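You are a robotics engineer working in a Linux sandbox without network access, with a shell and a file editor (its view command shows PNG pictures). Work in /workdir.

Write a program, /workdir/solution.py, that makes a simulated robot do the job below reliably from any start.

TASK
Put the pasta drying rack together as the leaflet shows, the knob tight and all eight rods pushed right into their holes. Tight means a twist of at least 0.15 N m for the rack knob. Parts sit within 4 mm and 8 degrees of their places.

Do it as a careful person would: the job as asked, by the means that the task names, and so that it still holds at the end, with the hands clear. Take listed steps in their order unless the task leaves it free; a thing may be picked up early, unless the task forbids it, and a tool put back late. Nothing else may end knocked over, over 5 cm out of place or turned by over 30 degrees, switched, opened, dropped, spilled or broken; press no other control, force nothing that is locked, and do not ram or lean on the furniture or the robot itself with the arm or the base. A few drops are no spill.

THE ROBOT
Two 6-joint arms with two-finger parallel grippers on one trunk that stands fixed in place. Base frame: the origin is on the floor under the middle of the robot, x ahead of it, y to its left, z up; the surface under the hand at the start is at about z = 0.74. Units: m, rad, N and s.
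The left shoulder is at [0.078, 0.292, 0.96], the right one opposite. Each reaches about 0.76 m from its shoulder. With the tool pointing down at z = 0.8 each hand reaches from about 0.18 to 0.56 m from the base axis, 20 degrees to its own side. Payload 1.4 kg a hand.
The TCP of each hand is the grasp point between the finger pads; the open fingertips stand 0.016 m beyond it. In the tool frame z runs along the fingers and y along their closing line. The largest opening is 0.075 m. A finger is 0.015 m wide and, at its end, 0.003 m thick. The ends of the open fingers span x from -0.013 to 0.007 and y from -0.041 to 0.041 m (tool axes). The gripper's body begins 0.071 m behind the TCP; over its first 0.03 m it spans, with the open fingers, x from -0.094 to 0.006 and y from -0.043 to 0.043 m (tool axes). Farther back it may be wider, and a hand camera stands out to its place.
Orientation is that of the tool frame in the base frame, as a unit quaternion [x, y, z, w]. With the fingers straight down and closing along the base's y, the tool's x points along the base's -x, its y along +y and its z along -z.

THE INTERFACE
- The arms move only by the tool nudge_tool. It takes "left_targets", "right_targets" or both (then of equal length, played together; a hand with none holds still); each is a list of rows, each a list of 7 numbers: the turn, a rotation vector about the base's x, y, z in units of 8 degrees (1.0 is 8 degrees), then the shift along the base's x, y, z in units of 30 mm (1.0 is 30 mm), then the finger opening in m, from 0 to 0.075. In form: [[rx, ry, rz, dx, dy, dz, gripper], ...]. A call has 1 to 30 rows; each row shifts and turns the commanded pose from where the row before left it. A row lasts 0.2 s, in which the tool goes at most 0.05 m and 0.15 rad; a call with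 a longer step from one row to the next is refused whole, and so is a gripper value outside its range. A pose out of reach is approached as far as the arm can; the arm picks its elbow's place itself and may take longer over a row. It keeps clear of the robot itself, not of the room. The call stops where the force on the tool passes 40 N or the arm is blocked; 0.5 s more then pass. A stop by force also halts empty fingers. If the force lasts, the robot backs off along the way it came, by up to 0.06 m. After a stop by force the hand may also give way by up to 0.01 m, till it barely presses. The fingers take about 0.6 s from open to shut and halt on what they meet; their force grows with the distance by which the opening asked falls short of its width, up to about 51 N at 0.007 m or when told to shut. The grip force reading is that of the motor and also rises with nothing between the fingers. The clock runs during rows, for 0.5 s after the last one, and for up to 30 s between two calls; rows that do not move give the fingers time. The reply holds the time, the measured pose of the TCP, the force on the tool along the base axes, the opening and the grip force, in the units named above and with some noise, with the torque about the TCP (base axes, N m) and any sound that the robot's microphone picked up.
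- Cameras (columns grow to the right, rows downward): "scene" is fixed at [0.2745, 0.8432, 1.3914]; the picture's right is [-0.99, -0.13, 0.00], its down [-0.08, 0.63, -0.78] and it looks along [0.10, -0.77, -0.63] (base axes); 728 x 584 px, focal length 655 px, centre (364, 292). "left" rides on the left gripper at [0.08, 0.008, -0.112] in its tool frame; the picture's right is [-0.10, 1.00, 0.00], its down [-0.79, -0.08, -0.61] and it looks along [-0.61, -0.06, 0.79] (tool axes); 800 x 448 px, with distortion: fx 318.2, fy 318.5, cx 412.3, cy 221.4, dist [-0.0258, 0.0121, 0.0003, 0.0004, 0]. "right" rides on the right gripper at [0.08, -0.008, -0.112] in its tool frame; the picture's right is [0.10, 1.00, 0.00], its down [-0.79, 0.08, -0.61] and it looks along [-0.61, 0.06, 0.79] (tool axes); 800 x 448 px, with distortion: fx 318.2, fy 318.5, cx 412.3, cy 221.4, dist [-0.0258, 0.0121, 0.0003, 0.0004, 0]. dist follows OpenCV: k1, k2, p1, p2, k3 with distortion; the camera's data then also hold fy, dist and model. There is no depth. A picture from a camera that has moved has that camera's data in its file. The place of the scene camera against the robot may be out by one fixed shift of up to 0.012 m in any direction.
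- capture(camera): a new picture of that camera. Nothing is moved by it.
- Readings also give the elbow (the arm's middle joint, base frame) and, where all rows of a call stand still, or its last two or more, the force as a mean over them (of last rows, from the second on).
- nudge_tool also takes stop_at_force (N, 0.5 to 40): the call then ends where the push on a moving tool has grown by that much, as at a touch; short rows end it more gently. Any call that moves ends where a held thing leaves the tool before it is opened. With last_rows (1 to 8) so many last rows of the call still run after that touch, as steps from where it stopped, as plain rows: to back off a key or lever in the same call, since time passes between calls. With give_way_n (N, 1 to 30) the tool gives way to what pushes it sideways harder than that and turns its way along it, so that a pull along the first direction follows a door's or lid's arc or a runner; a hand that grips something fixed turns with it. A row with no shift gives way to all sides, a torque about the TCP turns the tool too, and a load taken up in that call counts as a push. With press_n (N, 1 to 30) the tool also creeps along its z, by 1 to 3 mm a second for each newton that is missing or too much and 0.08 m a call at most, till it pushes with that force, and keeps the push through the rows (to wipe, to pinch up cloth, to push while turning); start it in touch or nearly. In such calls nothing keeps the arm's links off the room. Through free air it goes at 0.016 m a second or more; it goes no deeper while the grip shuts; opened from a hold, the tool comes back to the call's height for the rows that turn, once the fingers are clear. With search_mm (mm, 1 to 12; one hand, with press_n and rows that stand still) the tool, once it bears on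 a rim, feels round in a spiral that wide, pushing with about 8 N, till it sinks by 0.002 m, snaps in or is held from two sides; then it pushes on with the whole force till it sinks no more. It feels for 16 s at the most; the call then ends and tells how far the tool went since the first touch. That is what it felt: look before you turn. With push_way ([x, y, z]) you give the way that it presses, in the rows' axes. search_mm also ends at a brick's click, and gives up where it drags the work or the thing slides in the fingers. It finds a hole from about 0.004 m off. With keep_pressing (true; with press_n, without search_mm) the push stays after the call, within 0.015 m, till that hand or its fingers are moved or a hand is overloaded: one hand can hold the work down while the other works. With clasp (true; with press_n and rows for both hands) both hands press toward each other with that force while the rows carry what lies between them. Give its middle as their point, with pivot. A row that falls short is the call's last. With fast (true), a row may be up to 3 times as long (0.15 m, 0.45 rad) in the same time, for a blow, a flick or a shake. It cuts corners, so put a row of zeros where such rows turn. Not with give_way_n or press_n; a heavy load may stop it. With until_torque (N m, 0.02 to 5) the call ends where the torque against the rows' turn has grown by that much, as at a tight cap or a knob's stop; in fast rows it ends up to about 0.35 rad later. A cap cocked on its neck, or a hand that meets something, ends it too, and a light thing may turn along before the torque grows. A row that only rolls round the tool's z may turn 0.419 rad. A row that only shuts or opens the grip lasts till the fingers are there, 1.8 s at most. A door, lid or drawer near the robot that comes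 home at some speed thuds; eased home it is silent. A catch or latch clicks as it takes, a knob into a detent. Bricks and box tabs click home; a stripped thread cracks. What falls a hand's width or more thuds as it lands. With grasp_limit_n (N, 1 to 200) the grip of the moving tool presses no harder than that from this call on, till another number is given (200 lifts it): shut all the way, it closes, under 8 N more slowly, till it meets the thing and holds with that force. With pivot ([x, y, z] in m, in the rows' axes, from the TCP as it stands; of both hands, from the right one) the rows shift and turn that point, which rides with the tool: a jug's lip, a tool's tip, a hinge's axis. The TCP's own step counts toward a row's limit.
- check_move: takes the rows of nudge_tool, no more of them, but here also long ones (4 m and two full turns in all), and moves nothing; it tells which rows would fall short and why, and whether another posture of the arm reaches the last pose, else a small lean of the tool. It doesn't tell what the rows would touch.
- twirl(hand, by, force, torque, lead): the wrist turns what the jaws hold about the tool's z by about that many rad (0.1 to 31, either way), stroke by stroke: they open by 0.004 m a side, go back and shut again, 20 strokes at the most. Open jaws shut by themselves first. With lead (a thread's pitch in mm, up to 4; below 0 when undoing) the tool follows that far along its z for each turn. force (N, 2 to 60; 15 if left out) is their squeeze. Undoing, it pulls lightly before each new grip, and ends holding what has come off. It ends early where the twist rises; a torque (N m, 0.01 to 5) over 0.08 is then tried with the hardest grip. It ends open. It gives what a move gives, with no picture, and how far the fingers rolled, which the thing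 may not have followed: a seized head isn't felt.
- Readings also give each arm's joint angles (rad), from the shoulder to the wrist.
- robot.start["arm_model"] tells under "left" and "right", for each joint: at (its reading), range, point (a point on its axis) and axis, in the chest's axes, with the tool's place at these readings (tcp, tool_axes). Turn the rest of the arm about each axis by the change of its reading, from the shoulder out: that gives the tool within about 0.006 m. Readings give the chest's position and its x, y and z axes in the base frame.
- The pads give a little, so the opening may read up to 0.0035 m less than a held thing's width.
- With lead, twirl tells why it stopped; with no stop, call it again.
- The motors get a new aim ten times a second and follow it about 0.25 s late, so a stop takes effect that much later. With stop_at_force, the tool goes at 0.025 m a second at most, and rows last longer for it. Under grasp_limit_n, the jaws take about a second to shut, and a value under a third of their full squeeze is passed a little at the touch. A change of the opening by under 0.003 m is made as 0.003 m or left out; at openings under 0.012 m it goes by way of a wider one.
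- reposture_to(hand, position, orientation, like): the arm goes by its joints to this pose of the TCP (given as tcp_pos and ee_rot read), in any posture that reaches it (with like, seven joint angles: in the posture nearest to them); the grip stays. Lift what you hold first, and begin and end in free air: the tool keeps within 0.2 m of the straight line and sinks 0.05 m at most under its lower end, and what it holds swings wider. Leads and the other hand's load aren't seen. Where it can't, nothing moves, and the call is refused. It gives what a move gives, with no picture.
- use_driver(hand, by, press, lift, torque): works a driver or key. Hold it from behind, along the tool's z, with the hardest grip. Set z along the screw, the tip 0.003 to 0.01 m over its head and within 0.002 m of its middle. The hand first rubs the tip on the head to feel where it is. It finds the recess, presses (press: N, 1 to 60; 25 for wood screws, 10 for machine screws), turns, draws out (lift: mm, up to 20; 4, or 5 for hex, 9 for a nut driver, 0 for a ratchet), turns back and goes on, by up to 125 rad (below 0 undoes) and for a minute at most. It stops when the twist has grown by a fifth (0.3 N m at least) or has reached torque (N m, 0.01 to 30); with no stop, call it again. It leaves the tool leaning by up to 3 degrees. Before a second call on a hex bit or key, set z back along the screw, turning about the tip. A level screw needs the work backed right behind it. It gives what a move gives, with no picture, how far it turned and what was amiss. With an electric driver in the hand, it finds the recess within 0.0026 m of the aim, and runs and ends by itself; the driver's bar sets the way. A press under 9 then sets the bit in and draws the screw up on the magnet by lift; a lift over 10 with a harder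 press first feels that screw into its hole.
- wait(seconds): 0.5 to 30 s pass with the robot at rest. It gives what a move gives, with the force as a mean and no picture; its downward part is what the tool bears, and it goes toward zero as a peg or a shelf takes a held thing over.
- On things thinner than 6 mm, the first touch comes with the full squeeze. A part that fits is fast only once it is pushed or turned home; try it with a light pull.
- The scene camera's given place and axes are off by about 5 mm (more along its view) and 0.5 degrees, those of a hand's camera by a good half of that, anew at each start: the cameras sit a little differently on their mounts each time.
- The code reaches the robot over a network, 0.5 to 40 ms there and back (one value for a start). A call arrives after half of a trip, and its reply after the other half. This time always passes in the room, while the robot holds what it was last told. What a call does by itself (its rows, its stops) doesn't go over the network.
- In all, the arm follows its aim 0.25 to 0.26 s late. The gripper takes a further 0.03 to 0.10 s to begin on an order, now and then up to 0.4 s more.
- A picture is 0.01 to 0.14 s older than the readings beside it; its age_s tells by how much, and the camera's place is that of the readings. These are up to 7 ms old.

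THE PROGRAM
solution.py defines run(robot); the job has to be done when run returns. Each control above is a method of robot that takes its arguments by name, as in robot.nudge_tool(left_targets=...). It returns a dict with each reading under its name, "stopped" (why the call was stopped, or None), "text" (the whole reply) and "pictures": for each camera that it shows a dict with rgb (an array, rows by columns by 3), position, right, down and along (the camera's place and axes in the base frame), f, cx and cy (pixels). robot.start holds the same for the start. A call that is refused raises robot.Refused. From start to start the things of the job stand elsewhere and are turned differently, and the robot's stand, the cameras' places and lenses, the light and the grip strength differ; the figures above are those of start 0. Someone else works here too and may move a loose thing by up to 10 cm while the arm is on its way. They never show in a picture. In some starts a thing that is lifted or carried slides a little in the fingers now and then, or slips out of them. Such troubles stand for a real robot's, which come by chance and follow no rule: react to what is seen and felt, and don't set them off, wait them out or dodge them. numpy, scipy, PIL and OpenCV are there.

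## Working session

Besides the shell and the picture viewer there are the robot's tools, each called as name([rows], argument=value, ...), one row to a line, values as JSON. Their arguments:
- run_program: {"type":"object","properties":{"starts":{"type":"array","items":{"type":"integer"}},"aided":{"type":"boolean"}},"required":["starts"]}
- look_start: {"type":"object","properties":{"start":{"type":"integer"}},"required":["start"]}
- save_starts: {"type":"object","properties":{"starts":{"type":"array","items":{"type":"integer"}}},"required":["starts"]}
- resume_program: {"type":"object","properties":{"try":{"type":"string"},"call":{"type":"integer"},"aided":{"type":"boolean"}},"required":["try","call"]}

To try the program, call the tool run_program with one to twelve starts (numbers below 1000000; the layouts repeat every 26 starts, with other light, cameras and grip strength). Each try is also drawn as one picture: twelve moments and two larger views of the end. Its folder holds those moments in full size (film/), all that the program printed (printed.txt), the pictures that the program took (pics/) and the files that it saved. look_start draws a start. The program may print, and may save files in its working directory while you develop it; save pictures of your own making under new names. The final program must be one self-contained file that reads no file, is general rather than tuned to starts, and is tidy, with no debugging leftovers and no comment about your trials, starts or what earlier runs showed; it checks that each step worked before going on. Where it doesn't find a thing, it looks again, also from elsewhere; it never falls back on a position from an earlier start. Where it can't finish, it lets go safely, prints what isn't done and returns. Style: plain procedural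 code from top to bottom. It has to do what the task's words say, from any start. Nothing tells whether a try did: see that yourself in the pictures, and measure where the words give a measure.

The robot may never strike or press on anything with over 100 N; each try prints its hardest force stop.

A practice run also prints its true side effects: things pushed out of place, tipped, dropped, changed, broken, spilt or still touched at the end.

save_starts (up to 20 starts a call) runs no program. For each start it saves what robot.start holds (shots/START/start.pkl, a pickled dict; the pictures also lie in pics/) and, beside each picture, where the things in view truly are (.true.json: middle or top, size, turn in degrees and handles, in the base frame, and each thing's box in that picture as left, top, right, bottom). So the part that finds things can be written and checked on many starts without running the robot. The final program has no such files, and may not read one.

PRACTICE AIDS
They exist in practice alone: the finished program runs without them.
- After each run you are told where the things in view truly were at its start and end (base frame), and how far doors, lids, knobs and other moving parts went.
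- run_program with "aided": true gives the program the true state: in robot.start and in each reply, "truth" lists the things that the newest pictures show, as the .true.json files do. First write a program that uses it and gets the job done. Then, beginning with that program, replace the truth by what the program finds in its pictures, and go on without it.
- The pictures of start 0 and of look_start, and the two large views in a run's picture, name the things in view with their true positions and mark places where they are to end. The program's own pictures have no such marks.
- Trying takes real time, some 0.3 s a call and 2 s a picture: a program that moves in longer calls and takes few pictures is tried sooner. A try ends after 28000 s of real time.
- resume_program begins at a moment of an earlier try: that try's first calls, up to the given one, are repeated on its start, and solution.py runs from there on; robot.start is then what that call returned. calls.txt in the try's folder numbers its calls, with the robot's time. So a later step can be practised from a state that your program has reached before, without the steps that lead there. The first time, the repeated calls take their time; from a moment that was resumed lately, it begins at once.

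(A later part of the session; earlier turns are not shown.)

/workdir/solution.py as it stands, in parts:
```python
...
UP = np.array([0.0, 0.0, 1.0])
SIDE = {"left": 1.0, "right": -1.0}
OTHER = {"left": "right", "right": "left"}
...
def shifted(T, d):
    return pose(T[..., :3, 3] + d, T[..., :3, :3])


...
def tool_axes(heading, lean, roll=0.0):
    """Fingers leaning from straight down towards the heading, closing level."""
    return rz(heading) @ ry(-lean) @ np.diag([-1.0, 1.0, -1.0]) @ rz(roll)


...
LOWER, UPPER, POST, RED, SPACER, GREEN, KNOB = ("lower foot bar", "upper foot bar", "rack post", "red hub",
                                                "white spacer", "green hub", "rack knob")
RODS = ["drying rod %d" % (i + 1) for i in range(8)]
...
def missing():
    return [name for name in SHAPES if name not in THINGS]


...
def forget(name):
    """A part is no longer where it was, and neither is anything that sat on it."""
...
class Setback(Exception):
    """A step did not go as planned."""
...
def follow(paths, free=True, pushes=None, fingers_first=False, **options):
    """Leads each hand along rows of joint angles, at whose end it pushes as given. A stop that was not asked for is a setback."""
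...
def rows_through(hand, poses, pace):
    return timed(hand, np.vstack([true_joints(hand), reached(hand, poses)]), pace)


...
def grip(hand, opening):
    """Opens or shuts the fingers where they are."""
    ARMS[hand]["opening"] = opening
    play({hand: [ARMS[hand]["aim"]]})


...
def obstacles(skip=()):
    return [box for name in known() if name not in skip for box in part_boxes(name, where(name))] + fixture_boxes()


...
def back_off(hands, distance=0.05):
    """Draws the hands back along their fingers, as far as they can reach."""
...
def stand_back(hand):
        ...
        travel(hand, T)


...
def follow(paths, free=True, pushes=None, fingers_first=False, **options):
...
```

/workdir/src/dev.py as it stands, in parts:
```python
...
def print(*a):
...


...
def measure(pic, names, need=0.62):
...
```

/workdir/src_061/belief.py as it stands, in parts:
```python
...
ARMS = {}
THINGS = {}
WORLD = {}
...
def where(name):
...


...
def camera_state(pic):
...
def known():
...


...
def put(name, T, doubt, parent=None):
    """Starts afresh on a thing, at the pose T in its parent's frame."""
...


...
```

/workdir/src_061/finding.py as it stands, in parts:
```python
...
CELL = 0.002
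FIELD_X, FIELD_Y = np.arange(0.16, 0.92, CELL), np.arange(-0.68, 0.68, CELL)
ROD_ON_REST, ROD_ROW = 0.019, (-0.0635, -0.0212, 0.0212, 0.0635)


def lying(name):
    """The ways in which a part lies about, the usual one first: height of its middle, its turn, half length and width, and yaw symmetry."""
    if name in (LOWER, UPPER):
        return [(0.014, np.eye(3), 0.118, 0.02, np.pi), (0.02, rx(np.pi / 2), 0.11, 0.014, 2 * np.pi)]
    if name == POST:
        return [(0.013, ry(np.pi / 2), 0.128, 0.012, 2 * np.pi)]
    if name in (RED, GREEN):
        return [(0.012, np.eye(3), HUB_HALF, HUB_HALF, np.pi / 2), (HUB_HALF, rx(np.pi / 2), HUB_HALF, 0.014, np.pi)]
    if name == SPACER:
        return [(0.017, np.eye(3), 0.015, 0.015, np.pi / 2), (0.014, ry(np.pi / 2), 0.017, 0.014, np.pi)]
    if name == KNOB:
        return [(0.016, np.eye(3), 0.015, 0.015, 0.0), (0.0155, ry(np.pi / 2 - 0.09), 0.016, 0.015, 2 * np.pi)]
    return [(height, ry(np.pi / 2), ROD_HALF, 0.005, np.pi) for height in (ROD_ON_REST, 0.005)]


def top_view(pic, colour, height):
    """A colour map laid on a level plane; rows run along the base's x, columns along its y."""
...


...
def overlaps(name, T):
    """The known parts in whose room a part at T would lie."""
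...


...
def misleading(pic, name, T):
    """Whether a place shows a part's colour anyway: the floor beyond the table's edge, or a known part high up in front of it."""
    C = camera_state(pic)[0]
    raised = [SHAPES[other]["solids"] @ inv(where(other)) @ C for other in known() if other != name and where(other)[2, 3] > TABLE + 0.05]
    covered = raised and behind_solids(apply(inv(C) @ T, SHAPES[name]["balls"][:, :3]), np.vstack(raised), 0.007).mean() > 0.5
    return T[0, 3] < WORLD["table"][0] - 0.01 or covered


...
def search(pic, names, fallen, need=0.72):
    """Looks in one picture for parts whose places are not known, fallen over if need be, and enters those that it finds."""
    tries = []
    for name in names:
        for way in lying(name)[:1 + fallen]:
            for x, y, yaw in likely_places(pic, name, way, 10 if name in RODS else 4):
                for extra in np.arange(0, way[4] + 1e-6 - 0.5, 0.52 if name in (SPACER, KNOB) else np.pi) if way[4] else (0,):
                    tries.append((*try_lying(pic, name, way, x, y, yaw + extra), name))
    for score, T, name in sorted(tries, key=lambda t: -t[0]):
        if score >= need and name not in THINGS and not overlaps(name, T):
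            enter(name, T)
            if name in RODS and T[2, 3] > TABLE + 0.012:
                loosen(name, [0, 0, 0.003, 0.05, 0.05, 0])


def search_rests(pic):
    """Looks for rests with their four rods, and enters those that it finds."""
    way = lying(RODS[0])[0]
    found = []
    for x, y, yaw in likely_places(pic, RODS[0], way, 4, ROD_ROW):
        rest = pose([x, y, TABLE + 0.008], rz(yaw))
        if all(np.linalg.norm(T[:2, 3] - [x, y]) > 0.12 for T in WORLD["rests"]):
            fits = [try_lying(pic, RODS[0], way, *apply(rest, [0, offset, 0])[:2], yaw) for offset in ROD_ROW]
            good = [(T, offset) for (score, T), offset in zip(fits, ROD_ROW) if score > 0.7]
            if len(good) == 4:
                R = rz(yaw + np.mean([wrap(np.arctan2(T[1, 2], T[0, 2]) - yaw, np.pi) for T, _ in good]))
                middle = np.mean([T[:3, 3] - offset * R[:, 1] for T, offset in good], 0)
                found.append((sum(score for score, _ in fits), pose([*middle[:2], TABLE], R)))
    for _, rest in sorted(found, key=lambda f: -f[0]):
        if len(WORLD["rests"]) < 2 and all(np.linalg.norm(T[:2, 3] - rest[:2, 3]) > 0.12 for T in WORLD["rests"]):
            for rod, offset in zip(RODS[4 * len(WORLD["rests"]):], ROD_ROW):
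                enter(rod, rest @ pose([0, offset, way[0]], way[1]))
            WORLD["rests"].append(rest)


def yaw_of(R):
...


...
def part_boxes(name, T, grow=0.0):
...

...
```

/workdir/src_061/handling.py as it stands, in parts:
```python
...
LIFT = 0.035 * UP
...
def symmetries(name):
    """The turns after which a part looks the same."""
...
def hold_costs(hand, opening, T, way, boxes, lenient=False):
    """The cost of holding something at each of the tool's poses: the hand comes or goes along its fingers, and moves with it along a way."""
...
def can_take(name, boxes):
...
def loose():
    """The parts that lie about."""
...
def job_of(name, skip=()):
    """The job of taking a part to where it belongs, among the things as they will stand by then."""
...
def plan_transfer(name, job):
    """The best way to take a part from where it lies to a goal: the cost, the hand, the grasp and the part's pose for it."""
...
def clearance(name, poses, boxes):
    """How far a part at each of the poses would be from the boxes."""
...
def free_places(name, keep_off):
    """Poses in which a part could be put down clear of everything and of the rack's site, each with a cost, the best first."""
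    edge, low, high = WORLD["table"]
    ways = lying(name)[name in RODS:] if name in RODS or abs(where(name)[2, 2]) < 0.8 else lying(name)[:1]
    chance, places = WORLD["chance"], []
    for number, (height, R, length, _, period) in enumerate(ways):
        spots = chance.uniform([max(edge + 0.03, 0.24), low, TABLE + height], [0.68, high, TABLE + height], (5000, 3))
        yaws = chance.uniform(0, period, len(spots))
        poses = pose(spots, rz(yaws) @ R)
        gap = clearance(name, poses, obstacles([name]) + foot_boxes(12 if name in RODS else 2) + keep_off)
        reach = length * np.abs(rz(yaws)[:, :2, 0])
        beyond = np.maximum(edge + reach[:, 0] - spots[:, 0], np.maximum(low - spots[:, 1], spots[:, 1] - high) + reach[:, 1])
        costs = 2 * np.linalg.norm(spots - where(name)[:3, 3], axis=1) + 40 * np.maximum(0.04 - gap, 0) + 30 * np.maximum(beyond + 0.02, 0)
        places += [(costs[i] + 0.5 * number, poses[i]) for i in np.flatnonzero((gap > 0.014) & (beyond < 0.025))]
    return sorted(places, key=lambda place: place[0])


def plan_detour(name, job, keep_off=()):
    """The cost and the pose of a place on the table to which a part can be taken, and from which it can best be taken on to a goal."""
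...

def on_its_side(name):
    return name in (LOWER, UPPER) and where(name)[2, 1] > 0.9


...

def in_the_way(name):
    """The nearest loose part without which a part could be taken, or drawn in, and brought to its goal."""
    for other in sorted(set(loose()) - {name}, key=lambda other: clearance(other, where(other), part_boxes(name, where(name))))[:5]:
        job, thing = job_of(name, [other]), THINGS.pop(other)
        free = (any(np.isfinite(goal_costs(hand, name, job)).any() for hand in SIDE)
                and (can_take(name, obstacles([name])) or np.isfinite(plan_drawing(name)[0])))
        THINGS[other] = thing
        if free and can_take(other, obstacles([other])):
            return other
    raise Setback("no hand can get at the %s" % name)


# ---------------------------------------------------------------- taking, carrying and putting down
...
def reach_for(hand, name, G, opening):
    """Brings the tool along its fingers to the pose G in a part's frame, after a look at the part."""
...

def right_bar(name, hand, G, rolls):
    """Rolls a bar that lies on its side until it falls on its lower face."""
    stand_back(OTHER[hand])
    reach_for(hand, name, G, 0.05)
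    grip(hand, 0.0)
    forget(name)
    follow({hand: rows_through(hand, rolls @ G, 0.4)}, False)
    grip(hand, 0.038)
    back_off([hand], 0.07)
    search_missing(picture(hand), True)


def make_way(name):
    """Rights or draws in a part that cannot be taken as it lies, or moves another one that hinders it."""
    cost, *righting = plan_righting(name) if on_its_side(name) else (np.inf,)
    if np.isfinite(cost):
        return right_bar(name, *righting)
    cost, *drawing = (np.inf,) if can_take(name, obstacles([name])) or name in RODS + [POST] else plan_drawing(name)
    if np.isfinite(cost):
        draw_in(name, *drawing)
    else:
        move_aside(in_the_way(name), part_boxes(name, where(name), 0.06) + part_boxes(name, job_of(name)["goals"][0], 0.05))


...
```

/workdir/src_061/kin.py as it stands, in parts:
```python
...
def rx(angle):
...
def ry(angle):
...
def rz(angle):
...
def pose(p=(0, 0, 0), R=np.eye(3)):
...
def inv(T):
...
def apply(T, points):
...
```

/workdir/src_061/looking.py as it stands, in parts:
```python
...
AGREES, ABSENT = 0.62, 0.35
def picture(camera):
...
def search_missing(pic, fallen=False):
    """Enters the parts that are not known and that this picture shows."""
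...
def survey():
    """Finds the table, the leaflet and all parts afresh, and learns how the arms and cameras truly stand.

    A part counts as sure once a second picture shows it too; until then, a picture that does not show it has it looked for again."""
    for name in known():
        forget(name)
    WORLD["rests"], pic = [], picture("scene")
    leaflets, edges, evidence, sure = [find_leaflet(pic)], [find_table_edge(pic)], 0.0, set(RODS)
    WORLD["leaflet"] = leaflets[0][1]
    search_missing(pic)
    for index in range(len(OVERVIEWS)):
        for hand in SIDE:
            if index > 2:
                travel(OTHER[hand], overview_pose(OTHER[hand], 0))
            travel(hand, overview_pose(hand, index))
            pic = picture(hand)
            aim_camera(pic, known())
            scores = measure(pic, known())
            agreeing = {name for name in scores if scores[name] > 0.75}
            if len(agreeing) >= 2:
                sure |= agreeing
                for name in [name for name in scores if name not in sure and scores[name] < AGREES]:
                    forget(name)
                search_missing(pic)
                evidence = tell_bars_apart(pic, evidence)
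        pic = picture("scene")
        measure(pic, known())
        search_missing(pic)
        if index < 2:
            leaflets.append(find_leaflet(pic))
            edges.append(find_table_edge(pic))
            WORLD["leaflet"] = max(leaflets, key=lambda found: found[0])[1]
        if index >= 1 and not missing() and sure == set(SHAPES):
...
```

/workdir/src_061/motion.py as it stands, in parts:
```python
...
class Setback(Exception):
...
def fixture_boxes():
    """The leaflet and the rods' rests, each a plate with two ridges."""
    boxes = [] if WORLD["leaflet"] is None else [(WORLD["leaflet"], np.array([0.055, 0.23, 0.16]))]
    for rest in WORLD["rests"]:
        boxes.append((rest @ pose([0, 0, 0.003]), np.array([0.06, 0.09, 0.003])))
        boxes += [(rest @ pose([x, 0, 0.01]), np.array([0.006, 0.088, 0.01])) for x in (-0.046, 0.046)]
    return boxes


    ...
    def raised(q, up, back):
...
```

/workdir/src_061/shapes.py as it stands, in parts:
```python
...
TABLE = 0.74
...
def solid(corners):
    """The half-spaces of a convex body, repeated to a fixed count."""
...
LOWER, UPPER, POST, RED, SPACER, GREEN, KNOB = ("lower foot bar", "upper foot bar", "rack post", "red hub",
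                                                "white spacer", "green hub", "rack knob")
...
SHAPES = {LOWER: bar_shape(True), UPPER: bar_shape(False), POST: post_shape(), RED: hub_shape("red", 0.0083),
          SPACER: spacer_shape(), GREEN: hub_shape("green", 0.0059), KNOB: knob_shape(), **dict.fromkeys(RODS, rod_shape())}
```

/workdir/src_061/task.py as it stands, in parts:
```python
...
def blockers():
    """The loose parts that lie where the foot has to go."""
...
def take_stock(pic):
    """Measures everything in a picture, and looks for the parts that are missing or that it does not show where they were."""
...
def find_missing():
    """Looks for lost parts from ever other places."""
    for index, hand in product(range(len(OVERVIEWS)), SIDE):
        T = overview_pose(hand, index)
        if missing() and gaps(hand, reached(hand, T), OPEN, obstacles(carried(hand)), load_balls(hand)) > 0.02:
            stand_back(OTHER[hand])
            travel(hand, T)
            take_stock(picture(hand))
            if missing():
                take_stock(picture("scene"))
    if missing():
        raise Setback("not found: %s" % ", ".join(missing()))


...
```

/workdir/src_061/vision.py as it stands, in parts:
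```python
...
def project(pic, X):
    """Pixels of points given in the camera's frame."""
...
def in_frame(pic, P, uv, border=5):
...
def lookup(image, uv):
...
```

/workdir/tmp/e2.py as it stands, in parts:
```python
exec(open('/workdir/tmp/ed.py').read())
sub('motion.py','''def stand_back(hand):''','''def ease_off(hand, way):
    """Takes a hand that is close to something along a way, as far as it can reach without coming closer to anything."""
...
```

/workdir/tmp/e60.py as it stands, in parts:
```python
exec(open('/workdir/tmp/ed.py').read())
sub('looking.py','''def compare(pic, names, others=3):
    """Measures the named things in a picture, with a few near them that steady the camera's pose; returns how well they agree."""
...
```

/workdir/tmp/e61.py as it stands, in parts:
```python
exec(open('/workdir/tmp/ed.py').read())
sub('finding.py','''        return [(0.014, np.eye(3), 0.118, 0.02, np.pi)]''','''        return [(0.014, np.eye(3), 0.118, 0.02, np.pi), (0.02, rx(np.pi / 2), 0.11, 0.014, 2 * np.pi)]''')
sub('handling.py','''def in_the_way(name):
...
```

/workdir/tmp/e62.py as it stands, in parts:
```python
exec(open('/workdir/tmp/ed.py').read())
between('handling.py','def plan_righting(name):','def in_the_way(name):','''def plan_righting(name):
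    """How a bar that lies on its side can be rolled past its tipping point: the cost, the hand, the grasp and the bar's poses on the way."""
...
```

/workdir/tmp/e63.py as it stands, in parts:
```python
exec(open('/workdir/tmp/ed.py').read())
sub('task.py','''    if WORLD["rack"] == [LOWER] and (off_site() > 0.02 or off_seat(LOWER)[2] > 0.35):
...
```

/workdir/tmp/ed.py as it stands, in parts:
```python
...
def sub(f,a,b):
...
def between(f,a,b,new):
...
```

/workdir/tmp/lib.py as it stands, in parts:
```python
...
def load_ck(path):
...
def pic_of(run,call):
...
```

View /workdir/tmp/a.png

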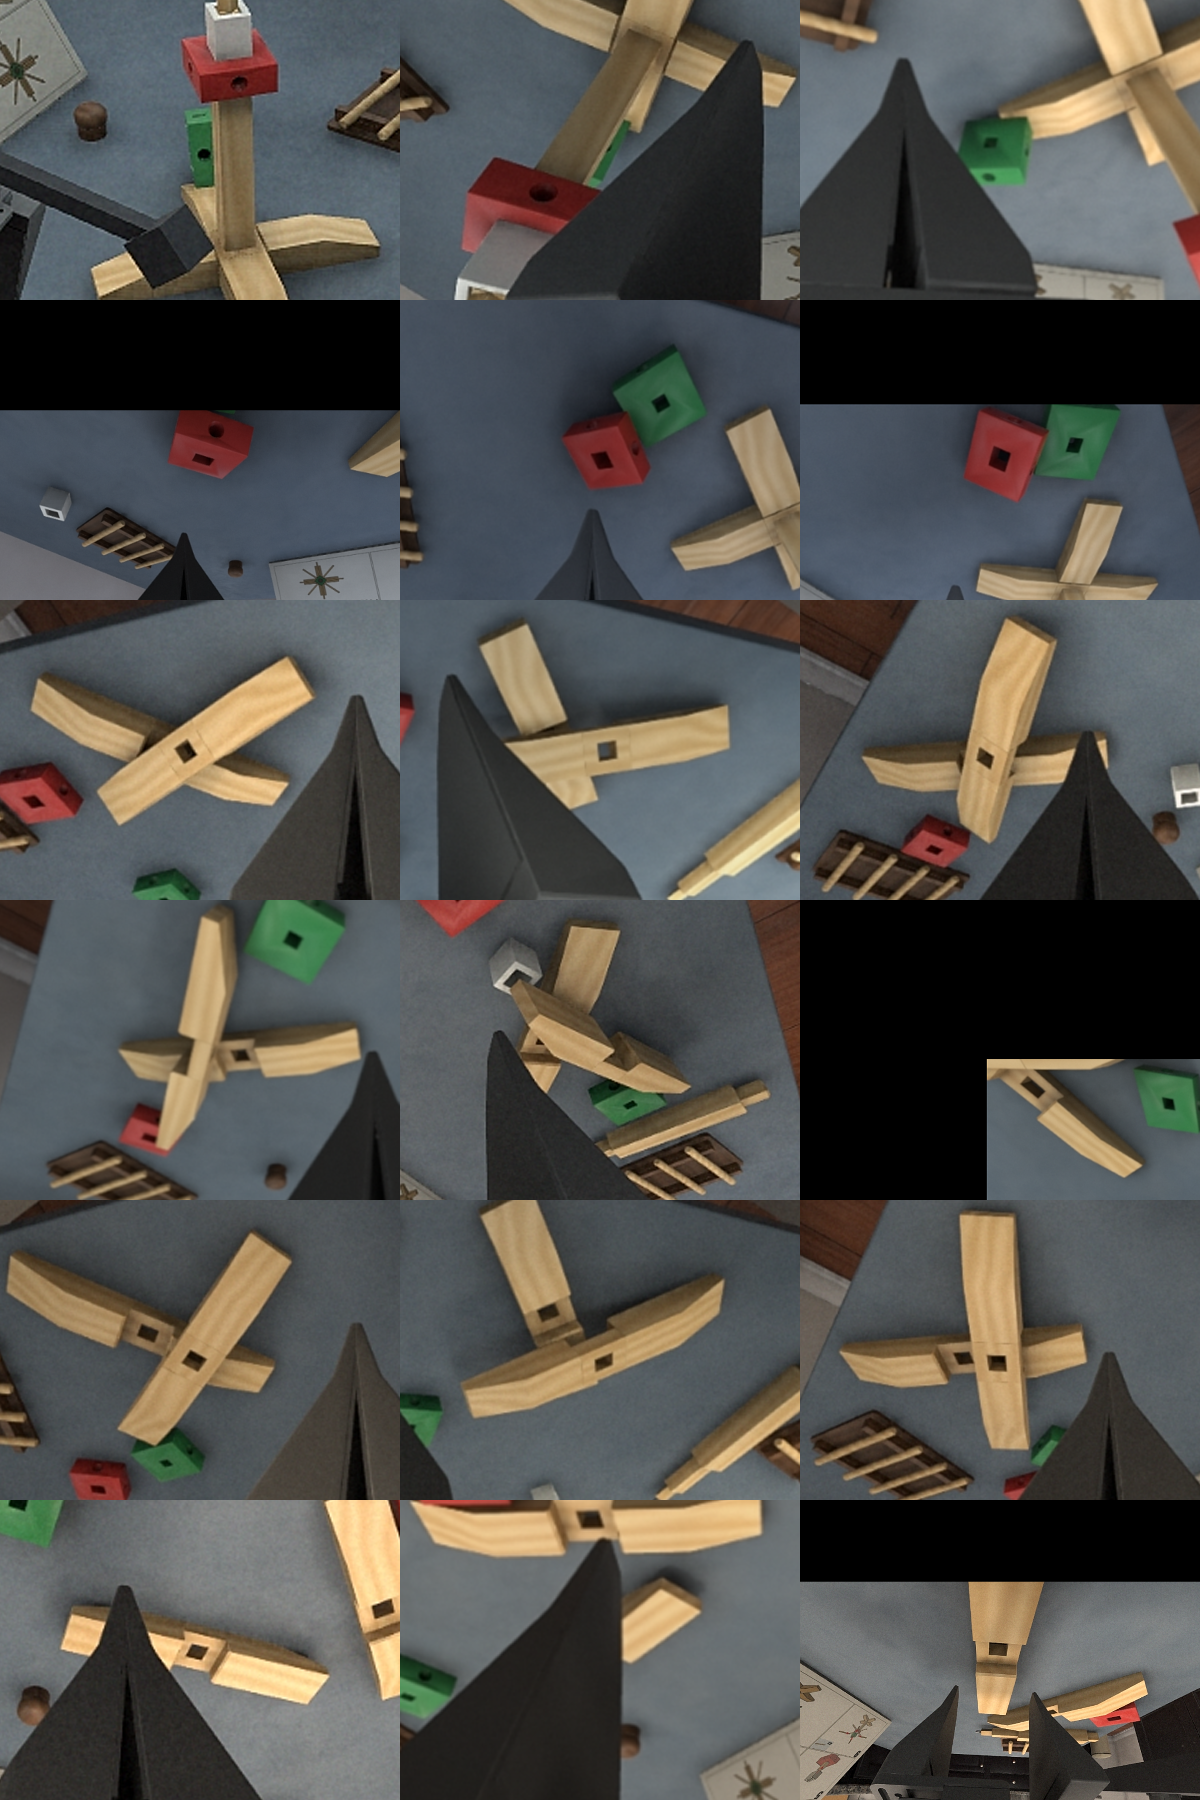

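```bash
cd /workdir; cp -r src src_066; cat > tmp/e1.py <<'E'
exec(open('/workdir/tmp/ed.py').read())
sub('finding.py','''ROD_ON_REST, ROD_ROW = 0.019, (-0.0635, -0.0212, 0.0212, 0.0635)
''','''ROD_ON_REST, ROD_ROW = 0.019, (-0.0635, -0.0212, 0.0212, 0.0635)
CORNERS, LEAFLET_HALF = np.array(list(product((-1, 1), repeat=3))), np.array([0.055, 0.23, 0.16])
''')
sub('finding.py','''(0.02, rx(np.pi / 2), 0.11, 0.014, 2 * np.pi)]''','''(0.02, rx(np.pi / 2), 0.11, 0.014, 2 * np.pi), (0.014, rx(np.pi), 0.118, 0.02, np.pi)]''')
sub('finding.py','''(0.0155, ry(np.pi / 2 - 0.09), 0.016, 0.015, 2 * np.pi)]''','''(0.0155, ry(np.pi / 2 - 0.09), 0.016, 0.015, 2 * np.pi), (0.016, rx(np.pi), 0.015, 0.015, 0.0)]''')
sub('finding.py','''the floor beyond the table's edge, or a known part high up in front of it."""''','''the floor beyond the table's edge, or the leaflet or a raised part in front of it."""''')
sub('finding.py','''    covered = raised and''','''    if WORLD["leaflet"] is not None:
        raised.append(solid(CORNERS * (LEAFLET_HALF - 0.012))[None] @ inv(WORLD["leaflet"]) @ C)
    covered = raised and''')
sub('finding.py','''        for way in lying(name)[:1 + fallen]:''','''        for way in lying(name) if fallen else lying(name)[:1]:''')
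sub('finding.py','''def search_rests(pic):''','''def unexplained(pic, colour):
    """A map that is 1 where a picture has a colour that no known part accounts for, 0 on the known parts, and -1 elsewhere."""
    C, image = inv(camera_state(pic)[0]), 2 * pic["maps"][colour] - 1
    for T, half in [box for name in known() for box in part_boxes(name, where(name), 0.002)]:
        P = apply(C @ T, CORNERS * half)
        if P[:, 2].min() > 0.03:
            cv2.fillConvexPoly(image, cv2.convexHull(project(pic, P).astype(np.int32)), 0)
    return cv2.GaussianBlur(image, (0, 0), 1.5)


def covering_poses(pic, name, count=400):
    """Poses at any tilt just over the table in which a part's box covers much unexplained colour and little else, the best first."""
    C, half, chance = inv(camera_state(pic)[0]), SHAPES[name]["boxes"][-1, 3:], WORLD["chance"]
    image = pic["maps"]["unexplained"] = unexplained(pic, SHAPES[name]["colour"])
    normals = np.eye(3)[chance.choice(3, 300, p=1 / half / (1 / half).sum())] * chance.choice([-1, 1], (300, 1))
    skin = half * np.where(normals, normals, chance.uniform(-1, 1, normals.shape))

    def cover(T):
        rise = np.abs(T[:, 2, :3]) @ half
        T[:, 2, 3] = TABLE + rise + np.clip(T[:, 2, 3] - TABLE - rise, -0.004, 0.028)
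        turns = (C @ T)[:, :3, :3].swapaxes(1, 2)
        P = skin @ turns + apply(C, T[:, :3, 3])[:, None]
        facing = np.maximum(-(normals @ turns * P).sum(2), 0) / np.linalg.norm(P, axis=2)
        uv = project(pic, P)
        return (facing * lookup(image, uv) * in_frame(pic, P, uv)).mean(1) - (rise > 0.06)

    x, y = np.meshgrid(FIELD_X, FIELD_Y, indexing="ij")
    patches = cv2.GaussianBlur(top_view(pic, "unexplained", 0.025), (0, 0), half.min() / CELL / 2)
    seeds = np.column_stack([x.flat, y.flat, np.full(x.size, TABLE + 0.025)])[((patches > 0.3) & (x > WORLD["table"][0]) & (x < 0.75)).flat]
    if not len(seeds):
        return []
    ways = np.array([way[1] for way in lying(name)])
    poses = pose(chance.choice(seeds, count), rz(chance.uniform(0, 2 * np.pi, count)) @ chance.choice(ways, count))
    merits = cover(poses)
    for size in np.geomspace(1, 0.08, 70):
        steps = size * chance.normal(0, 1, (count, 6)) * np.append(0.5 * half + 0.005, 0.3 * np.sqrt(half / half.max()) + 0.3)
        tries = poses @ pose(steps[:, :3], Rotation.from_rotvec(steps[:, 3:] * chance.integers(0, 2, (count, 3))).as_matrix())
        better = cover(tries) - merits
        poses[better > 0], merits = tries[better > 0], merits + np.maximum(better, 0)
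    return poses[[i for i in np.argsort(-merits) if merits[i] > 0.05]]


def search_propped(pic, name):
    """Looks for a part that has come to rest on another or leans against one, and enters it if it is found."""
    def fit(T, size):
        return try_place(pic, name, T, size * np.append([0.005] * 3, 0.2 * np.sqrt(half / half.max())), T)

    half = SHAPES[name]["boxes"][-1, 3:]
    fits = [fit(T, 1) for T in covering_poses(pic, name)[:40] if not misleading(pic, name, T)]
    fits = [fit(T, 0.6) for _, T in sorted(fits, key=lambda found: -found[0])[:8]]
    for score, T in sorted(fits, key=lambda found: -found[0]):
        lowest = apply(T, SHAPES[name]["edges"][:, :3])[:, 2].min() - TABLE
        if score > 0.8 and -0.008 < lowest < 0.04 and not overlaps(name, T) and name not in THINGS:
            put(name, T, [0.006, 0.006, 0.006, 0.06, 0.06, 0.06])
            measure(pic, [name])


def search_rests(pic):''')
sub('motion.py','''[(WORLD["leaflet"], np.array([0.055, 0.23, 0.16]))]''','''[(WORLD["leaflet"], LEAFLET_HALF)]''')
E
python3 tmp/e1.py; cat src/kin.py | head -80; cat > tmp/t2.py <<'E'
exec(open('/workdir/tmp/lib.py').read())
import glob,os
CASES={'065_start287':(GREEN,(0.5,-0.094,0.778)),'066_start349':(RED,(0.379,-0.207,0.764)),'066_start351':(UPPER,(0.463,0.042,0.774)),'066_start352':(UPPER,(0.39,0.023,0.784)),'066_start353':(UPPER,(0.432,0.054,0.777))}
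for R in sys.argv[1:]:
    name,c=CASES[R]
    caps=[int(l.split()[0]) for l in open('/workdir/runs/%s/calls.txt'%R) if l.strip().endswith('capture')]
    for call in caps[-26:-8]:
        f='/workdir/runs/%s/ck/%03d_m.pkl'%(R,call)
        if not os.path.exists(f): continue
        load_ck(f); pic=pic_of(R,call)
        if name in THINGS: continue
        measure(pic,known())
        t0=time.time(); sc=[]
        _tp=try_place
        def try_place(*a):
            r=_tp(*a); sc.append(r[0]); return r
        search_propped(pic,name); try_place=_tp
        out='-'
        if name in THINGS:
            T=where(name); out='err %s tilt %.0f yaw %.0f'%((1e3*(T[:3,3]-c)).round(1),np.degrees(np.arccos(T[2,2])),np.degrees(np.arctan2(T[1,0],T[0,0])))
        print(R,call,pic['camera'],'%.1fs'%(time.time()-t0),len(sc),np.round(sorted(sc[-8:])[::-1][:4],2),out,flush=True)
E
(OMP_NUM_THREADS=1 python3 tmp/t2.py 065_start287 066_start349 066_start353 > tmp/o1.txt 2>&1 & OMP_NUM_THREADS=1 python3 tmp/t2.py 066_start351 066_start352 > tmp/o2.txt 2>&1; wait); cat tmp/o1.txt tmp/o2.txt
```

```text
# ---------------------------------------------------------------- geometry

UP = np.array([0.0, 0.0, 1.0])
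SIDE = {"left": 1.0, "right": -1.0}
OTHER = {"left": "right", "right": "left"}


def unit(v):
    v = np.asarray(v, float)
    return v / max(np.linalg.norm(v), 1e-12)


def cross(a, b):
    return a[..., [1, 2, 0]] * b[..., [2, 0, 1]] - a[..., [2, 0, 1]] * b[..., [1, 2, 0]]


def turn(vec):
    return cv2.Rodrigues(np.asarray(vec, float))[0]


def turn_vector(R):
    return Rotation.from_matrix(R[:3, :3]).as_rotvec()


def about(axis, angle):
    """A turn about the x, y or z axis. Like the poses and the arms' kinematics, it also takes whole arrays."""
    R = np.zeros(np.shape(angle) + (3, 3))
    i, j = (axis + 1) % 3, (axis + 2) % 3
    R[..., axis, axis] = 1
    R[..., i, i] = R[..., j, j] = np.cos(angle)
    R[..., j, i] = np.sin(angle)
    R[..., i, j] = -R[..., j, i]
    return R


def rx(angle):
    return about(0, angle)


def ry(angle):
    return about(1, angle)


def rz(angle):
    return about(2, angle)


def pose(p=(0, 0, 0), R=np.eye(3)):
    T = np.zeros(max(np.shape(p)[:-1], R.shape[:-2], key=len) + (4, 4))
    T[..., :3, :3], T[..., :3, 3], T[..., 3, 3] = R, p, 1
    return T


def inv(T):
    return pose(-T[:3, :3].T @ T[:3, 3], T[:3, :3].T)


def apply(T, points):
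    return np.asarray(points, float) @ T[:3, :3].T + T[:3, 3]


def shifted(T, d):
    return pose(T[..., :3, 3] + d, T[..., :3, :3])


def backed(T, distance):
    return shifted(T, -distance * T[..., :3, 2])


def swung(T, centre, angle):
    """A pose turned about the upright line through a centre."""
    return pose(centre, rz(angle)) @ pose(-centre) @ T


def displaced(T, step):
    """A pose shifted and turned about its own origin, along the base's axes."""
    return pose(T[:3, 3] + step[:3], turn(step[3:]) @ T[:3, :3])


def step_between(A, B):
065_start287 351 scene 1.0s 0 [] -
065_start287 354 right 3.3s 48 [0.91 0.9  0.9  0.89] err [ 8.  -2.7 -6.9] tilt 94 yaw 135
065_start287 355 scene 1.0s 0 [] -
065_start287 358 left 0.0s 0 [] -
065_start287 359 scene 1.3s 0 [] -
065_start287 362 right 5.0s 48 [0.96 0.9  0.9  0.9 ] err [ 1.8 -6.2  0.7] tilt 93 yaw 125
065_start287 363 scene 1.2s 0 [] -
065_start287 366 left 0.0s 0 [] -
065_start287 367 scene 1.1s 0 [] -
065_start287 370 right 4.3s 48 [0.95 0.95 0.95 0.95] err [ 2.8 -4.9 -1. ] tilt 93 yaw 135
065_start287 371 scene 1.1s 0 [] -
065_start287 374 left 1.0s 0 [] -
065_start287 375 scene 1.1s 0 [] -
065_start287 378 right 4.6s 48 [0.93 0.93 0.93 0.93] err [ 3.8 -4.7 -2.9] tilt 93 yaw 124
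065_start287 379 scene 0.9s 0 [] -
065_start287 382 left 0.0s 0 [] -
065_start287 383 scene 1.3s 0 [] -
065_start287 386 right 4.0s 48 [0.95 0.95 0.95 0.95] err [ 4.5 -4.5 -2.9] tilt 93 yaw 124
066_start349 175 scene 3.3s 48 [0.96 0.96 0.96 0.96] err [-1.2  0.  10.3] tilt 158 yaw -143
066_start349 178 left 4.3s 48 [0.46 0.45 0.43 0.42] -
066_start349 179 scene 0.0s 0 [] -
066_start349 182 right 4.6s 48 [0.43 0.42 0.35 0.22] -
066_start349 183 scene 3.8s 48 [0.95 0.95 0.95 0.95] err [0.4 5.1 1.2] tilt 159 yaw -143
066_start349 186 left 4.1s 48 [0.92 0.91 0.91 0.91] err [0.5 7.6 0.9] tilt 25 yaw -142
066_start349 187 scene 0.0s 0 [] -
066_start349 190 right 5.0s 48 [0.95 0.95 0.95 0.95] err [0.3 6.1 0.1] tilt 154 yaw -142
066_start349 191 scene 4.6s 48 [0.95 0.95 0.95 0.95] err [-1.4 -1.8 13.6] tilt 157 yaw -143
066_start349 194 left 0.0s 0 [] -
066_start349 195 scene 0.0s 0 [] -
066_start349 198 right 3.8s 48 [0.96 0.96 0.96 0.96] err [ 0.4  6.1 -0.8] tilt 155 yaw 128
066_start349 199 scene 3.1s 48 [0.86 0.85 0.85 0.85] err [-8.4 -7.  11.7] tilt 91 yaw -49
066_start349 202 left 4.4s 48 [0.96 0.96 0.95 0.95] err [ 0.6  4.8 -1.2] tilt 155 yaw -52
066_start349 203 scene 0.0s 0 [] -
066_start349 206 right 3.8s 48 [0.31 0.26 0.26 0.26] -
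066_start349 207 scene 3.0s 48 [0.96 0.96 0.96 0.96] err [0.3 4.5 2.2] tilt 158 yaw -53
066_start349 210 left 1.3s 48 [0. 0. 0. 0.] -
066_start353 120 scene 4.2s 48 [0.77 0.71 0.71 0.7 ] -
066_start353 122 left 6.6s 48 [0.82 0.77 0.76 0.75] err [ 2.7 -4.8  0.8] tilt 11 yaw 126
066_start353 123 scene 5.2s 48 [0.94 0.94 0.94 0.94] err [ 1.7 -2.7  1.4] tilt 10 yaw 126
066_start353 126 right 6.5s 48 [0.88 0.88 0.86 0.86] err [ 3.8 -3.8 -0.1] tilt 11 yaw -54
066_start353 127 scene 1.2s 0 [] -
066_start353 130 left 7.1s 48 [0.91 0.91 0.91 0.91] err [ 2.5 -4.7  0.7] tilt 11 yaw 126
066_start353 131 scene 5.2s 48 [0.53 0.52 0.52 0.52] -
066_start353 134 right 6.3s 48 [0.95 0.95 0.65 0.62] err [ 3.9 -2.2 -1.4] tilt 11 yaw -54
066_start353 135 scene 1.2s 0 [] -
066_start353 138 left 6.8s 48 [0.98 0.98 0.98 0.98] err [ 2.7 -4.4  0.6] tilt 11 yaw 126
066_start353 139 scene 4.7s 48 [0.65 0.64 0.61 0.59] -
066_start353 142 right 5.1s 48 [0.37 0.36 0.36 0.36] -
066_start353 143 scene 1.4s 0 [] -
066_start353 146 left 6.2s 48 [0.98 0.92 0.87 0.84] err [ 2.4 -4.   1.6] tilt 11 yaw -54
066_start353 147 scene 5.8s 48 [0.94 0.94 0.94 0.75] err [ 4.1 -7.2 -2.3] tilt 12 yaw 126
066_start353 150 right 7.5s 48 [0.98 0.97 0.97 0.79] err [ 3.1 -4.5  0.4] tilt 11 yaw -54
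066_start353 151 scene 1.3s 0 [] -
066_start353 154 left 5.8s 48 [0.79 0.78 0.78 0.78] -
066_start351 94 scene 4.6s 48 [0.74 0.69 0.68 0.68] -
066_start351 96 left 6.2s 48 [0.9  0.89 0.87 0.79] err [-8.5  0.3 10.7] tilt 29 yaw -68
066_start351 97 scene 5.6s 48 [0.98 0.98 0.98 0.98] err [-5.   2.9  8.1] tilt 32 yaw -69
066_start351 100 right 5.1s 48 [0.67 0.66 0.64 0.64] -
066_start351 101 scene 1.1s 2 [0. 0.] -
066_start351 104 left 7.0s 48 [0.97 0.97 0.97 0.96] err [-2.7 -3.5  0.7] tilt 32 yaw -69
066_start351 105 scene 3.3s 48 [0.46 0.44 0.41 0.41] -
066_start351 108 right 4.3s 48 [0.85 0.84 0.81 0.72] err [-3.7 -5.7  2. ] tilt 32 yaw -69
066_start351 109 scene 1.0s 0 [] -
066_start351 112 left 7.6s 48 [0.98 0.82 0.8  0.77] err [-2.3 -3.4  0.3] tilt 33 yaw -69
066_start351 113 scene 0.0s 0 [] -
066_start351 116 right 4.3s 48 [0.5  0.48 0.41 0.4 ] -
066_start351 117 scene 1.4s 6 [0. 0. 0. 0.] -
066_start351 120 left 6.5s 48 [0.97 0.97 0.97 0.97] err [-2.8 -3.1  0.9] tilt 32 yaw -69
066_start351 121 scene 6.1s 48 [0.98 0.98 0.98 0.98] err [-3.5 -1.   3.5] tilt 32 yaw -69
066_start351 124 right 5.2s 48 [0.96 0.96 0.96 0.73] err [-3.  -4.   1.5] tilt 33 yaw -70
066_start351 125 scene 0.9s 8 [0. 0. 0. 0.] -
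066_start351 128 left 4.7s 48 [0.73 0.69 0.67 0.64] -
066_start352 80 scene 4.1s 48 [0.78 0.72 0.71 0.71] -
066_start352 82 left 6.6s 48 [0.89 0.87 0.87 0.87] err [-1.3  3.4  1. ] tilt 76 yaw 105
066_start352 83 scene 1.9s 29 [0.5  0.49 0.42 0.4 ] -
066_start352 86 right 5.2s 48 [0.94 0.61 0.56 0.56] err [-3.8  2.2  0.3] tilt 84 yaw 105
066_start352 87 scene 1.3s 0 [] -
066_start352 90 left 7.1s 48 [0.93 0.93 0.93 0.93] err [-3.8  2.6  0.2] tilt 84 yaw 105
066_start352 91 scene 3.3s 48 [0.54 0.54 0.51 0.51] -
066_start352 94 right 6.1s 48 [0.54 0.54 0.53 0.53] -
066_start352 95 scene 1.0s 0 [] -
066_start352 98 left 1.6s 0 [] -
066_start352 99 scene 4.1s 48 [0.45 0.44 0.37 0.36] -
066_start352 102 right 1.2s 0 [] -
066_start352 103 scene 1.0s 0 [] -
066_start352 106 left 1.8s 0 [] -
066_start352 107 scene 4.6s 48 [0.84 0.84 0.82 0.74] err [ -3.2  -0.5 -15.9] tilt 85 yaw 105
066_start352 110 right 7.4s 48 [0.94 0.94 0.49 0.47] err [-3.3  2.7 -0.5] tilt 84 yaw 105
066_start352 111 scene 1.4s 0 [] -
066_start352 114 left 3.3s 21 [0.28 0.28 0.22 0.2 ] -
```

```bash
cd /workdir; cat > tmp/e1.py <<'E'
exec(open('/workdir/tmp/ed.py').read())
sub('finding.py','if score > 0.8 and -0.008','if score > 0.85 and -0.008')
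sub('task.py','''            take_stock(picture(hand))
            if missing():
                take_stock(picture("scene"))''','''            pic = picture(hand)
            take_stock(pic)
            if missing():
                take_stock(picture("scene"))
            for name in missing():
                search_propped(pic, name)''')
between('handling.py','def on_its_side(name):','def in_the_way(name):','''def toppled(name):
    return name in (LOWER, UPPER) and where(name)[2, 2] < 0.7


def plan_righting(name):
    """How a bar that lies on its side or its back can be lifted to a free spot and rolled past its tipping point there.

    Gives the cost, the hand, the grasp, the width that is gripped and the tool's poses on the way."""
    boxes, plans = obstacles([name]), [(np.inf,)]
    for T, (height, R, _, width, _) in product(where(name) @ symmetries(name), lying(name)[1:]):
        if T[2, :3] @ R[2] < 0.6:
            continue
        flat, edge = pose([*T[:2, 3], TABLE + height], rz(yaw_of(T[:3, :3] @ R.T))), pose([0, width, -height])
        rolls = edge @ pose(R=rx(-np.append(np.linspace(0, np.arctan2(width, height) + 0.26, 7), np.pi / 2))) @ inv(edge) @ pose(R=R)
        holds = np.array([pose(R=R.T) @ pose([x, 0, 0.012], tool_axes(heading, np.radians(lean)))
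                          for x, heading, lean in product((-0.045, 0.045), (0, np.pi), range(0, 50, 8))])
        firsts = {hand: hold_costs(hand, 2 * width + 0.02, T @ holds, LIFT, boxes) for hand in SIDE}
        for spin, along, across in product((0, 0.6, -0.6, 1.2, -1.2), (0, 0.05, -0.05, 0.1, -0.1), (0, 0.04, -0.04, 0.09, -0.09, 0.14, -0.14)):
            places, extra = flat @ pose([along, across, 0.6 * width - 0.004], rz(spin)) @ rolls, abs(spin) + 10 * np.hypot(along, across)
            way = np.array([shifted(T, LIFT), shifted(places[0], (T - flat)[2, 3] * UP + LIFT), *places[:-1]])
            on_table = places[-1, 0, 3] - 0.12 * abs(places[-1, 0, 0]) > WORLD["table"][0] + 0.02
            for hand in SIDE if on_table and clearance(name, places, boxes).min() > 0.008 else ():
                if firsts[hand].min() + extra + 1 < min(plan[0] for plan in plans):
                    costs = firsts[hand] + hold_costs(hand, 2 * width + 0.01, way[[1, 2, 5, 8], None] @ holds, 0 * UP, boxes).max(0)
                    G = holds[costs.argmin()]
                    plans.append((costs.min() + extra, hand, inv(where(name)) @ T @ G, 2 * width, way @ G))
    return min(plans, key=lambda plan: plan[0])


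''')
between('handling.py','def right_bar(','def make_way(','''def right_bar(name, hand, G, width, tools):
    """Rolls a toppled bar by a quarter turn towards its lower face."""
    stand_back(OTHER[hand])
    reach_for(hand, name, G, width + 0.02)
    grip(hand, 0.0)
    forget(name)
    follow({hand: rows_through(hand, tools, 0.4)}, False)
    grip(hand, width + 0.01)
    back_off([hand], 0.07)
    search_missing(picture(hand), True)


''')
sub('handling.py','if on_its_side(name) else','if toppled(name) else')
sub('handling.py','''    ways = lying(name)[name in RODS:] if name in RODS or abs(where(name)[2, 2]) < 0.8 else lying(name)[:1]
''','''    upright = name not in RODS and (where(name) @ symmetries(name))[:, 2, 2].max() > 0.8
    ways = lying(name)[name in RODS:2 - upright]
''')
sub('handling.py','''            return other
    raise Setback("no hand''','''            return other
    if name in loose():
        forget(name)
    raise Setback("no hand''')
sub('looking.py','''                for name in [name for name in scores if name not in sure and scores[name] < AGREES]:
                    forget(name)
                search_missing(pic)
''','''                doubtful = {name: THINGS.pop(name) for name in known() if name not in sure and (scores[name] < AGREES if name in scores else index > 1)}
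                search_missing(pic)
                THINGS.update({name: thing for name, thing in doubtful.items() if name not in {*THINGS, *scores} and not overlaps(name, thing["T"])})
''')
sub('looking.py','''until then, a picture that does not show it has it looked for again."""''','''until then, a picture that does not show it has it looked for again,
    and in the later rounds so has one that does not take in its place."""''')
E
python3 tmp/e1.py; ls runs | grep -E "^06[2-4]"; for r in runs/062* runs/064*; do grep -E "RIGHT_BAR" $r/log.txt | cut -c1-80; head -1 $r/log.txt; done; grep -n "RESUME =" runs/062*/solution.py runs/064*/solution.py
```

```text
062_start328
063_start329
064_start329
[73 0s|3] RIGHT_BAR UP right [-45.  12.   0.] [ 84.2 -37.5 -37.5] 
[72 0s|0] STEP
[50 0s|0] STEP
runs/062_start328/solution.py:3081:RESUME = '/workdir/runs/060_start328/ck/072.pkl,060_start329/ck/050.pkl'
runs/064_start329/solution.py:3081:RESUME = '/workdir/runs/060_start328/ck/072.pkl,060_start329/ck/050.pkl'
```

```bash
cd /workdir; cat > tmp/e1.py <<'E'
exec(open('/workdir/tmp/ed.py').read())
sub('task.py','''            pic = picture(hand)
            take_stock(pic)
            if missing():
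                take_stock(picture("scene"))
            for name in missing():
                search_propped(pic, name)''','''            take_stock(picture(hand))
            if missing():
                take_stock(picture("scene"))''')
sub('task.py','''not overlaps(name, thing["T"])})
''','''not overlaps(name, thing["T"])})
    for name in missing() if pic["camera"] in SIDE else ():
        search_propped(pic, name)
''')
E
python3 tmp/e1.py; cat > tmp/t3.py <<'E'
exec(open('/workdir/tmp/lib.py').read())
import os
def sh(T): return '%s up %s'%((1e3*T[:3,3]).round(1),T[2,:3].round(2))
CASES={'a':('066_start350',UPPER,(47,48,51,52,55,56,61)),'b':('066_start343',KNOB,(409,413,414,418,419)),'c':('066_start348',KNOB,(340,341,342,345,346,347,350,351)),'d':('066_start352',UPPER,(78,79,82,86)),'e':('066_start343',UPPER,(101,102,103,104,105,106,107,108,109,110,111,112)),
 'f':('066_start351',UPPER,(92,93,96)),'g':('066_start349',RED,(173,174,186)),'h':('065_start287',GREEN,(354,362)),'i':('066_start353',UPPER,(118,119,122))}
for k in sys.argv[1:]:
    R,name,calls=CASES[k]; found=None
    for call in calls:
        f='/workdir/runs/%s/ck/%03d_m.pkl'%(R,call)
        if not os.path.exists(f): continue
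        load_ck(f); pic=pic_of(R,call); THINGS.pop(name,None)
        t0=time.time(); take_stock(pic)
        print(R,call,pic['camera'],'%.1fs'%(time.time()-t0),sh(where(name)) if name in THINGS else '-', measure(pic,[name]) if name in THINGS else '',flush=True)
        if name in THINGS and pic['camera'] in SIDE: found=pickle.dumps((ARMS,THINGS,{k:v for k,v in WORLD.items() if k!='robot'},WORLD['robot'].start))
    if found:
        open('/workdir/tmp/f_%s.pkl'%k,'wb').write(found); load_ck('/workdir/tmp/f_%s.pkl'%k); WORLD['failures']=0
        t0=time.time(); print('  can_take',can_take(name,obstacles([name])),'direct',plan_transfer(name,job_of(name))[:2],'blockers',blockers())
        c,T=plan_detour(name,job_of(name)); print('  detour',c,T is not None and sh(T),'%.1fs'%(time.time()-t0))
        if toppled(name):
            t0=time.time(); p=plan_righting(name); print('  righting',p[:2],len(p)>1 and (p[3],sh(p[4][0]),sh(p[4][-1])),'%.1fs'%(time.time()-t0))
E
(OMP_NUM_THREADS=1 python3 tmp/t3.py a b c g > tmp/o1.txt 2>&1 & OMP_NUM_THREADS=1 python3 tmp/t3.py d e f h i > tmp/o2.txt 2>&1; wait); cat tmp/o1.txt tmp/o2.txt
```

```text
066_start350 47 left 8.0s [ 504.3 -108.5  756.8] up [ 0.01  0.01 -1.  ] {'upper foot bar': 0.8843173091836513}
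066_start350 48 scene 3.1s - 
066_start350 51 right 3.2s [ 506.8 -111.3  754. ] up [ 0.  0. -1.] {'upper foot bar': 0.8744674545892683}
066_start350 52 scene 2.6s - 
066_start350 55 left 3.9s - 
066_start350 56 scene 2.9s [ 506.6 -110.3  754. ] up [-0.  0. -1.] {'upper foot bar': 0.957624325309491}
066_start350 61 right 8.6s [ 506.8 -110.8  754.2] up [-0. -0. -1.] {'upper foot bar': 0.9624208147002669}
  can_take False direct (np.float64(inf), 'left') blockers []
  detour inf False 0.1s
  righting (np.float64(2.497004864182514), 'right') (0.04, '[ 503.7 -155.7  801.3] up [-0.14  0.   -0.99]', '[ 506.1 -155.9  775.7] up [-0.05 -0.94 -0.34]') 0.4s
066_start343 409 scene 1.4s [ 525.6 -204.9  756. ] up [ 0. -0. -1.] {'rack knob': 0.9604855034959611}
066_start343 413 right 4.0s [ 526.3 -204.4  756. ] up [ 0.  0. -1.] {'rack knob': 0.9139948583393571}
066_start343 414 scene 1.4s [ 526.7 -206.2  756. ] up [-0.  0. -1.] {'rack knob': 0.9442851691549861}
066_start343 418 right 2.3s [ 526.3 -204.4  756. ] up [ 0. -0. -1.] {'rack knob': 0.9437003265219049}
066_start343 419 scene 1.7s [ 526.6 -203.7  756. ] up [0. 0. 1.] {'rack knob': 0.9186224378325373}
  can_take False direct (np.float64(inf), 'left') blockers []
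  detour inf False 0.2s
066_start348 340 left 3.4s [553.9 -56.9 756. ] up [ 0.  0. -1.] {'rack knob': 0.9763257831220546}
066_start348 341 right 6.3s - 
066_start348 342 scene 2.0s [554.5 -57.7 756. ] up [ 0. -0. -1.] {'rack knob': 0.974152965067952}
066_start348 345 left 3.4s [553.3 -57.5 756. ] up [ 0.  0. -1.] {'rack knob': 0.9730503681972874}
066_start348 346 right 2.7s [554.6 -57.8 756. ] up [-0. -0. -1.] {'rack knob': 0.9151498860226344}
066_start348 347 scene 1.3s [554.5 -57.6 756. ] up [-0. -0. -1.] {'rack knob': 0.9737331736911167}
066_start348 350 left 2.4s [552.9 -56.5 756. ] up [ 0.  0. -1.] {'rack knob': 0.9740553175118541}
066_start348 351 right 2.4s [554.7 -57.7 756. ] up [-0.  0. -1.] {'rack knob': 0.9064325674785892}
  can_take False direct (np.float64(inf), 'left') blockers ['rack knob']
  detour inf False 0.2s
066_start349 173 left 1.9s - 
066_start349 174 right 6.0s [ 378.9 -201.   763.5] up [-0.43 -0.01 -0.9 ] {'red hub': 0.9454980819034345}
066_start349 186 left 5.4s [ 379.5 -199.4  764.9] up [-0.01 -0.42  0.91] {'red hub': 0.9148417877777165}
  can_take True direct (np.float64(0.18450091161072285), 'right') blockers []
  detour 0.44100474023467423 [ 414.1 -223.6  752. ] up [0. 0. 1.] 0.2s
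066_start352 78 left 8.4s - 
066_start352 79 right 4.3s - 
066_start352 82 left 8.8s [388.7  26.4 785. ] up [-0.19  0.95  0.25] {'upper foot bar': 0.8519418532352149}
066_start352 86 right 9.8s [386.2  25.2 784.3] up [-0.19  0.98  0.1 ] {'upper foot bar': 0.9279323956634801}
  can_take False direct (np.float64(inf), 'left') blockers ['upper foot bar']
  detour inf False 0.1s
  righting (inf,) False 0.0s
066_start343 101 left 4.0s - 
066_start343 102 right 7.3s [420.6 -12.2 771.8] up [0.1  0.38 0.92] {'upper foot bar': 0.9820073711607995}
066_start343 103 scene 0.5s [421.3  -2.5 759.1] up [0.06 0.02 1.  ] {'upper foot bar': 0.8970509468629788}
066_start343 105 right 9.5s [421.5 -14.3 774.7] up [0.09 0.37 0.93] {'upper foot bar': 0.9161116376975277}
066_start343 106 left 5.6s - 
066_start343 107 right 7.8s [421.6 -14.1 774.9] up [-0.09 -0.36  0.93] {'upper foot bar': 0.8690185781267519}
066_start343 108 scene 0.4s [420.1  -2.2 753.9] up [0.01 0.04 1.  ] {'upper foot bar': 0.8772112631863596}
066_start343 110 right 8.9s [421.4 -13.3 774. ] up [0.09 0.38 0.92] {'upper foot bar': 0.9244748095042989}
066_start343 111 left 5.2s - 
066_start343 112 right 6.7s [421.8 -14.1 774.9] up [0.09 0.37 0.92] {'upper foot bar': 0.8983658043375656}
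  can_take True direct (np.float64(0.8955411931868634), 'left') blockers ['upper foot bar']
  detour 2.347080343364958 [334.8 240.2 754. ] up [0. 0. 1.] 0.7s
066_start351 92 left 7.2s - 
066_start351 93 right 6.7s - 
066_start351 96 left 8.1s [454.5  42.3 784.7] up [0.05 0.48 0.87] {'upper foot bar': 0.8473604902442003}
  can_take True direct (np.float64(0.46699138352342534), 'left') blockers ['upper foot bar']
  detour 0.9387132688279423 [542.9 166.7 754. ] up [0. 0. 1.] 0.1s
065_start287 354 right 4.7s [508.  -96.7 771.1] up [-0.95  0.3  -0.06] {'green hub': 0.8899184434202582}
065_start287 362 right 4.3s [ 501.8 -100.2  778.7] up [ 0.31  0.95 -0.05] {'green hub': 0.9689742780293646}
  can_take True direct (np.float64(inf), 'left') blockers ['green hub']
  detour 6.110209526896265 [ 521.  -169.8  752. ] up [0. 0. 1.] 0.4s
066_start353 118 left 7.9s - 
066_start353 119 right 6.6s - 
066_start353 122 left 7.1s - 
```

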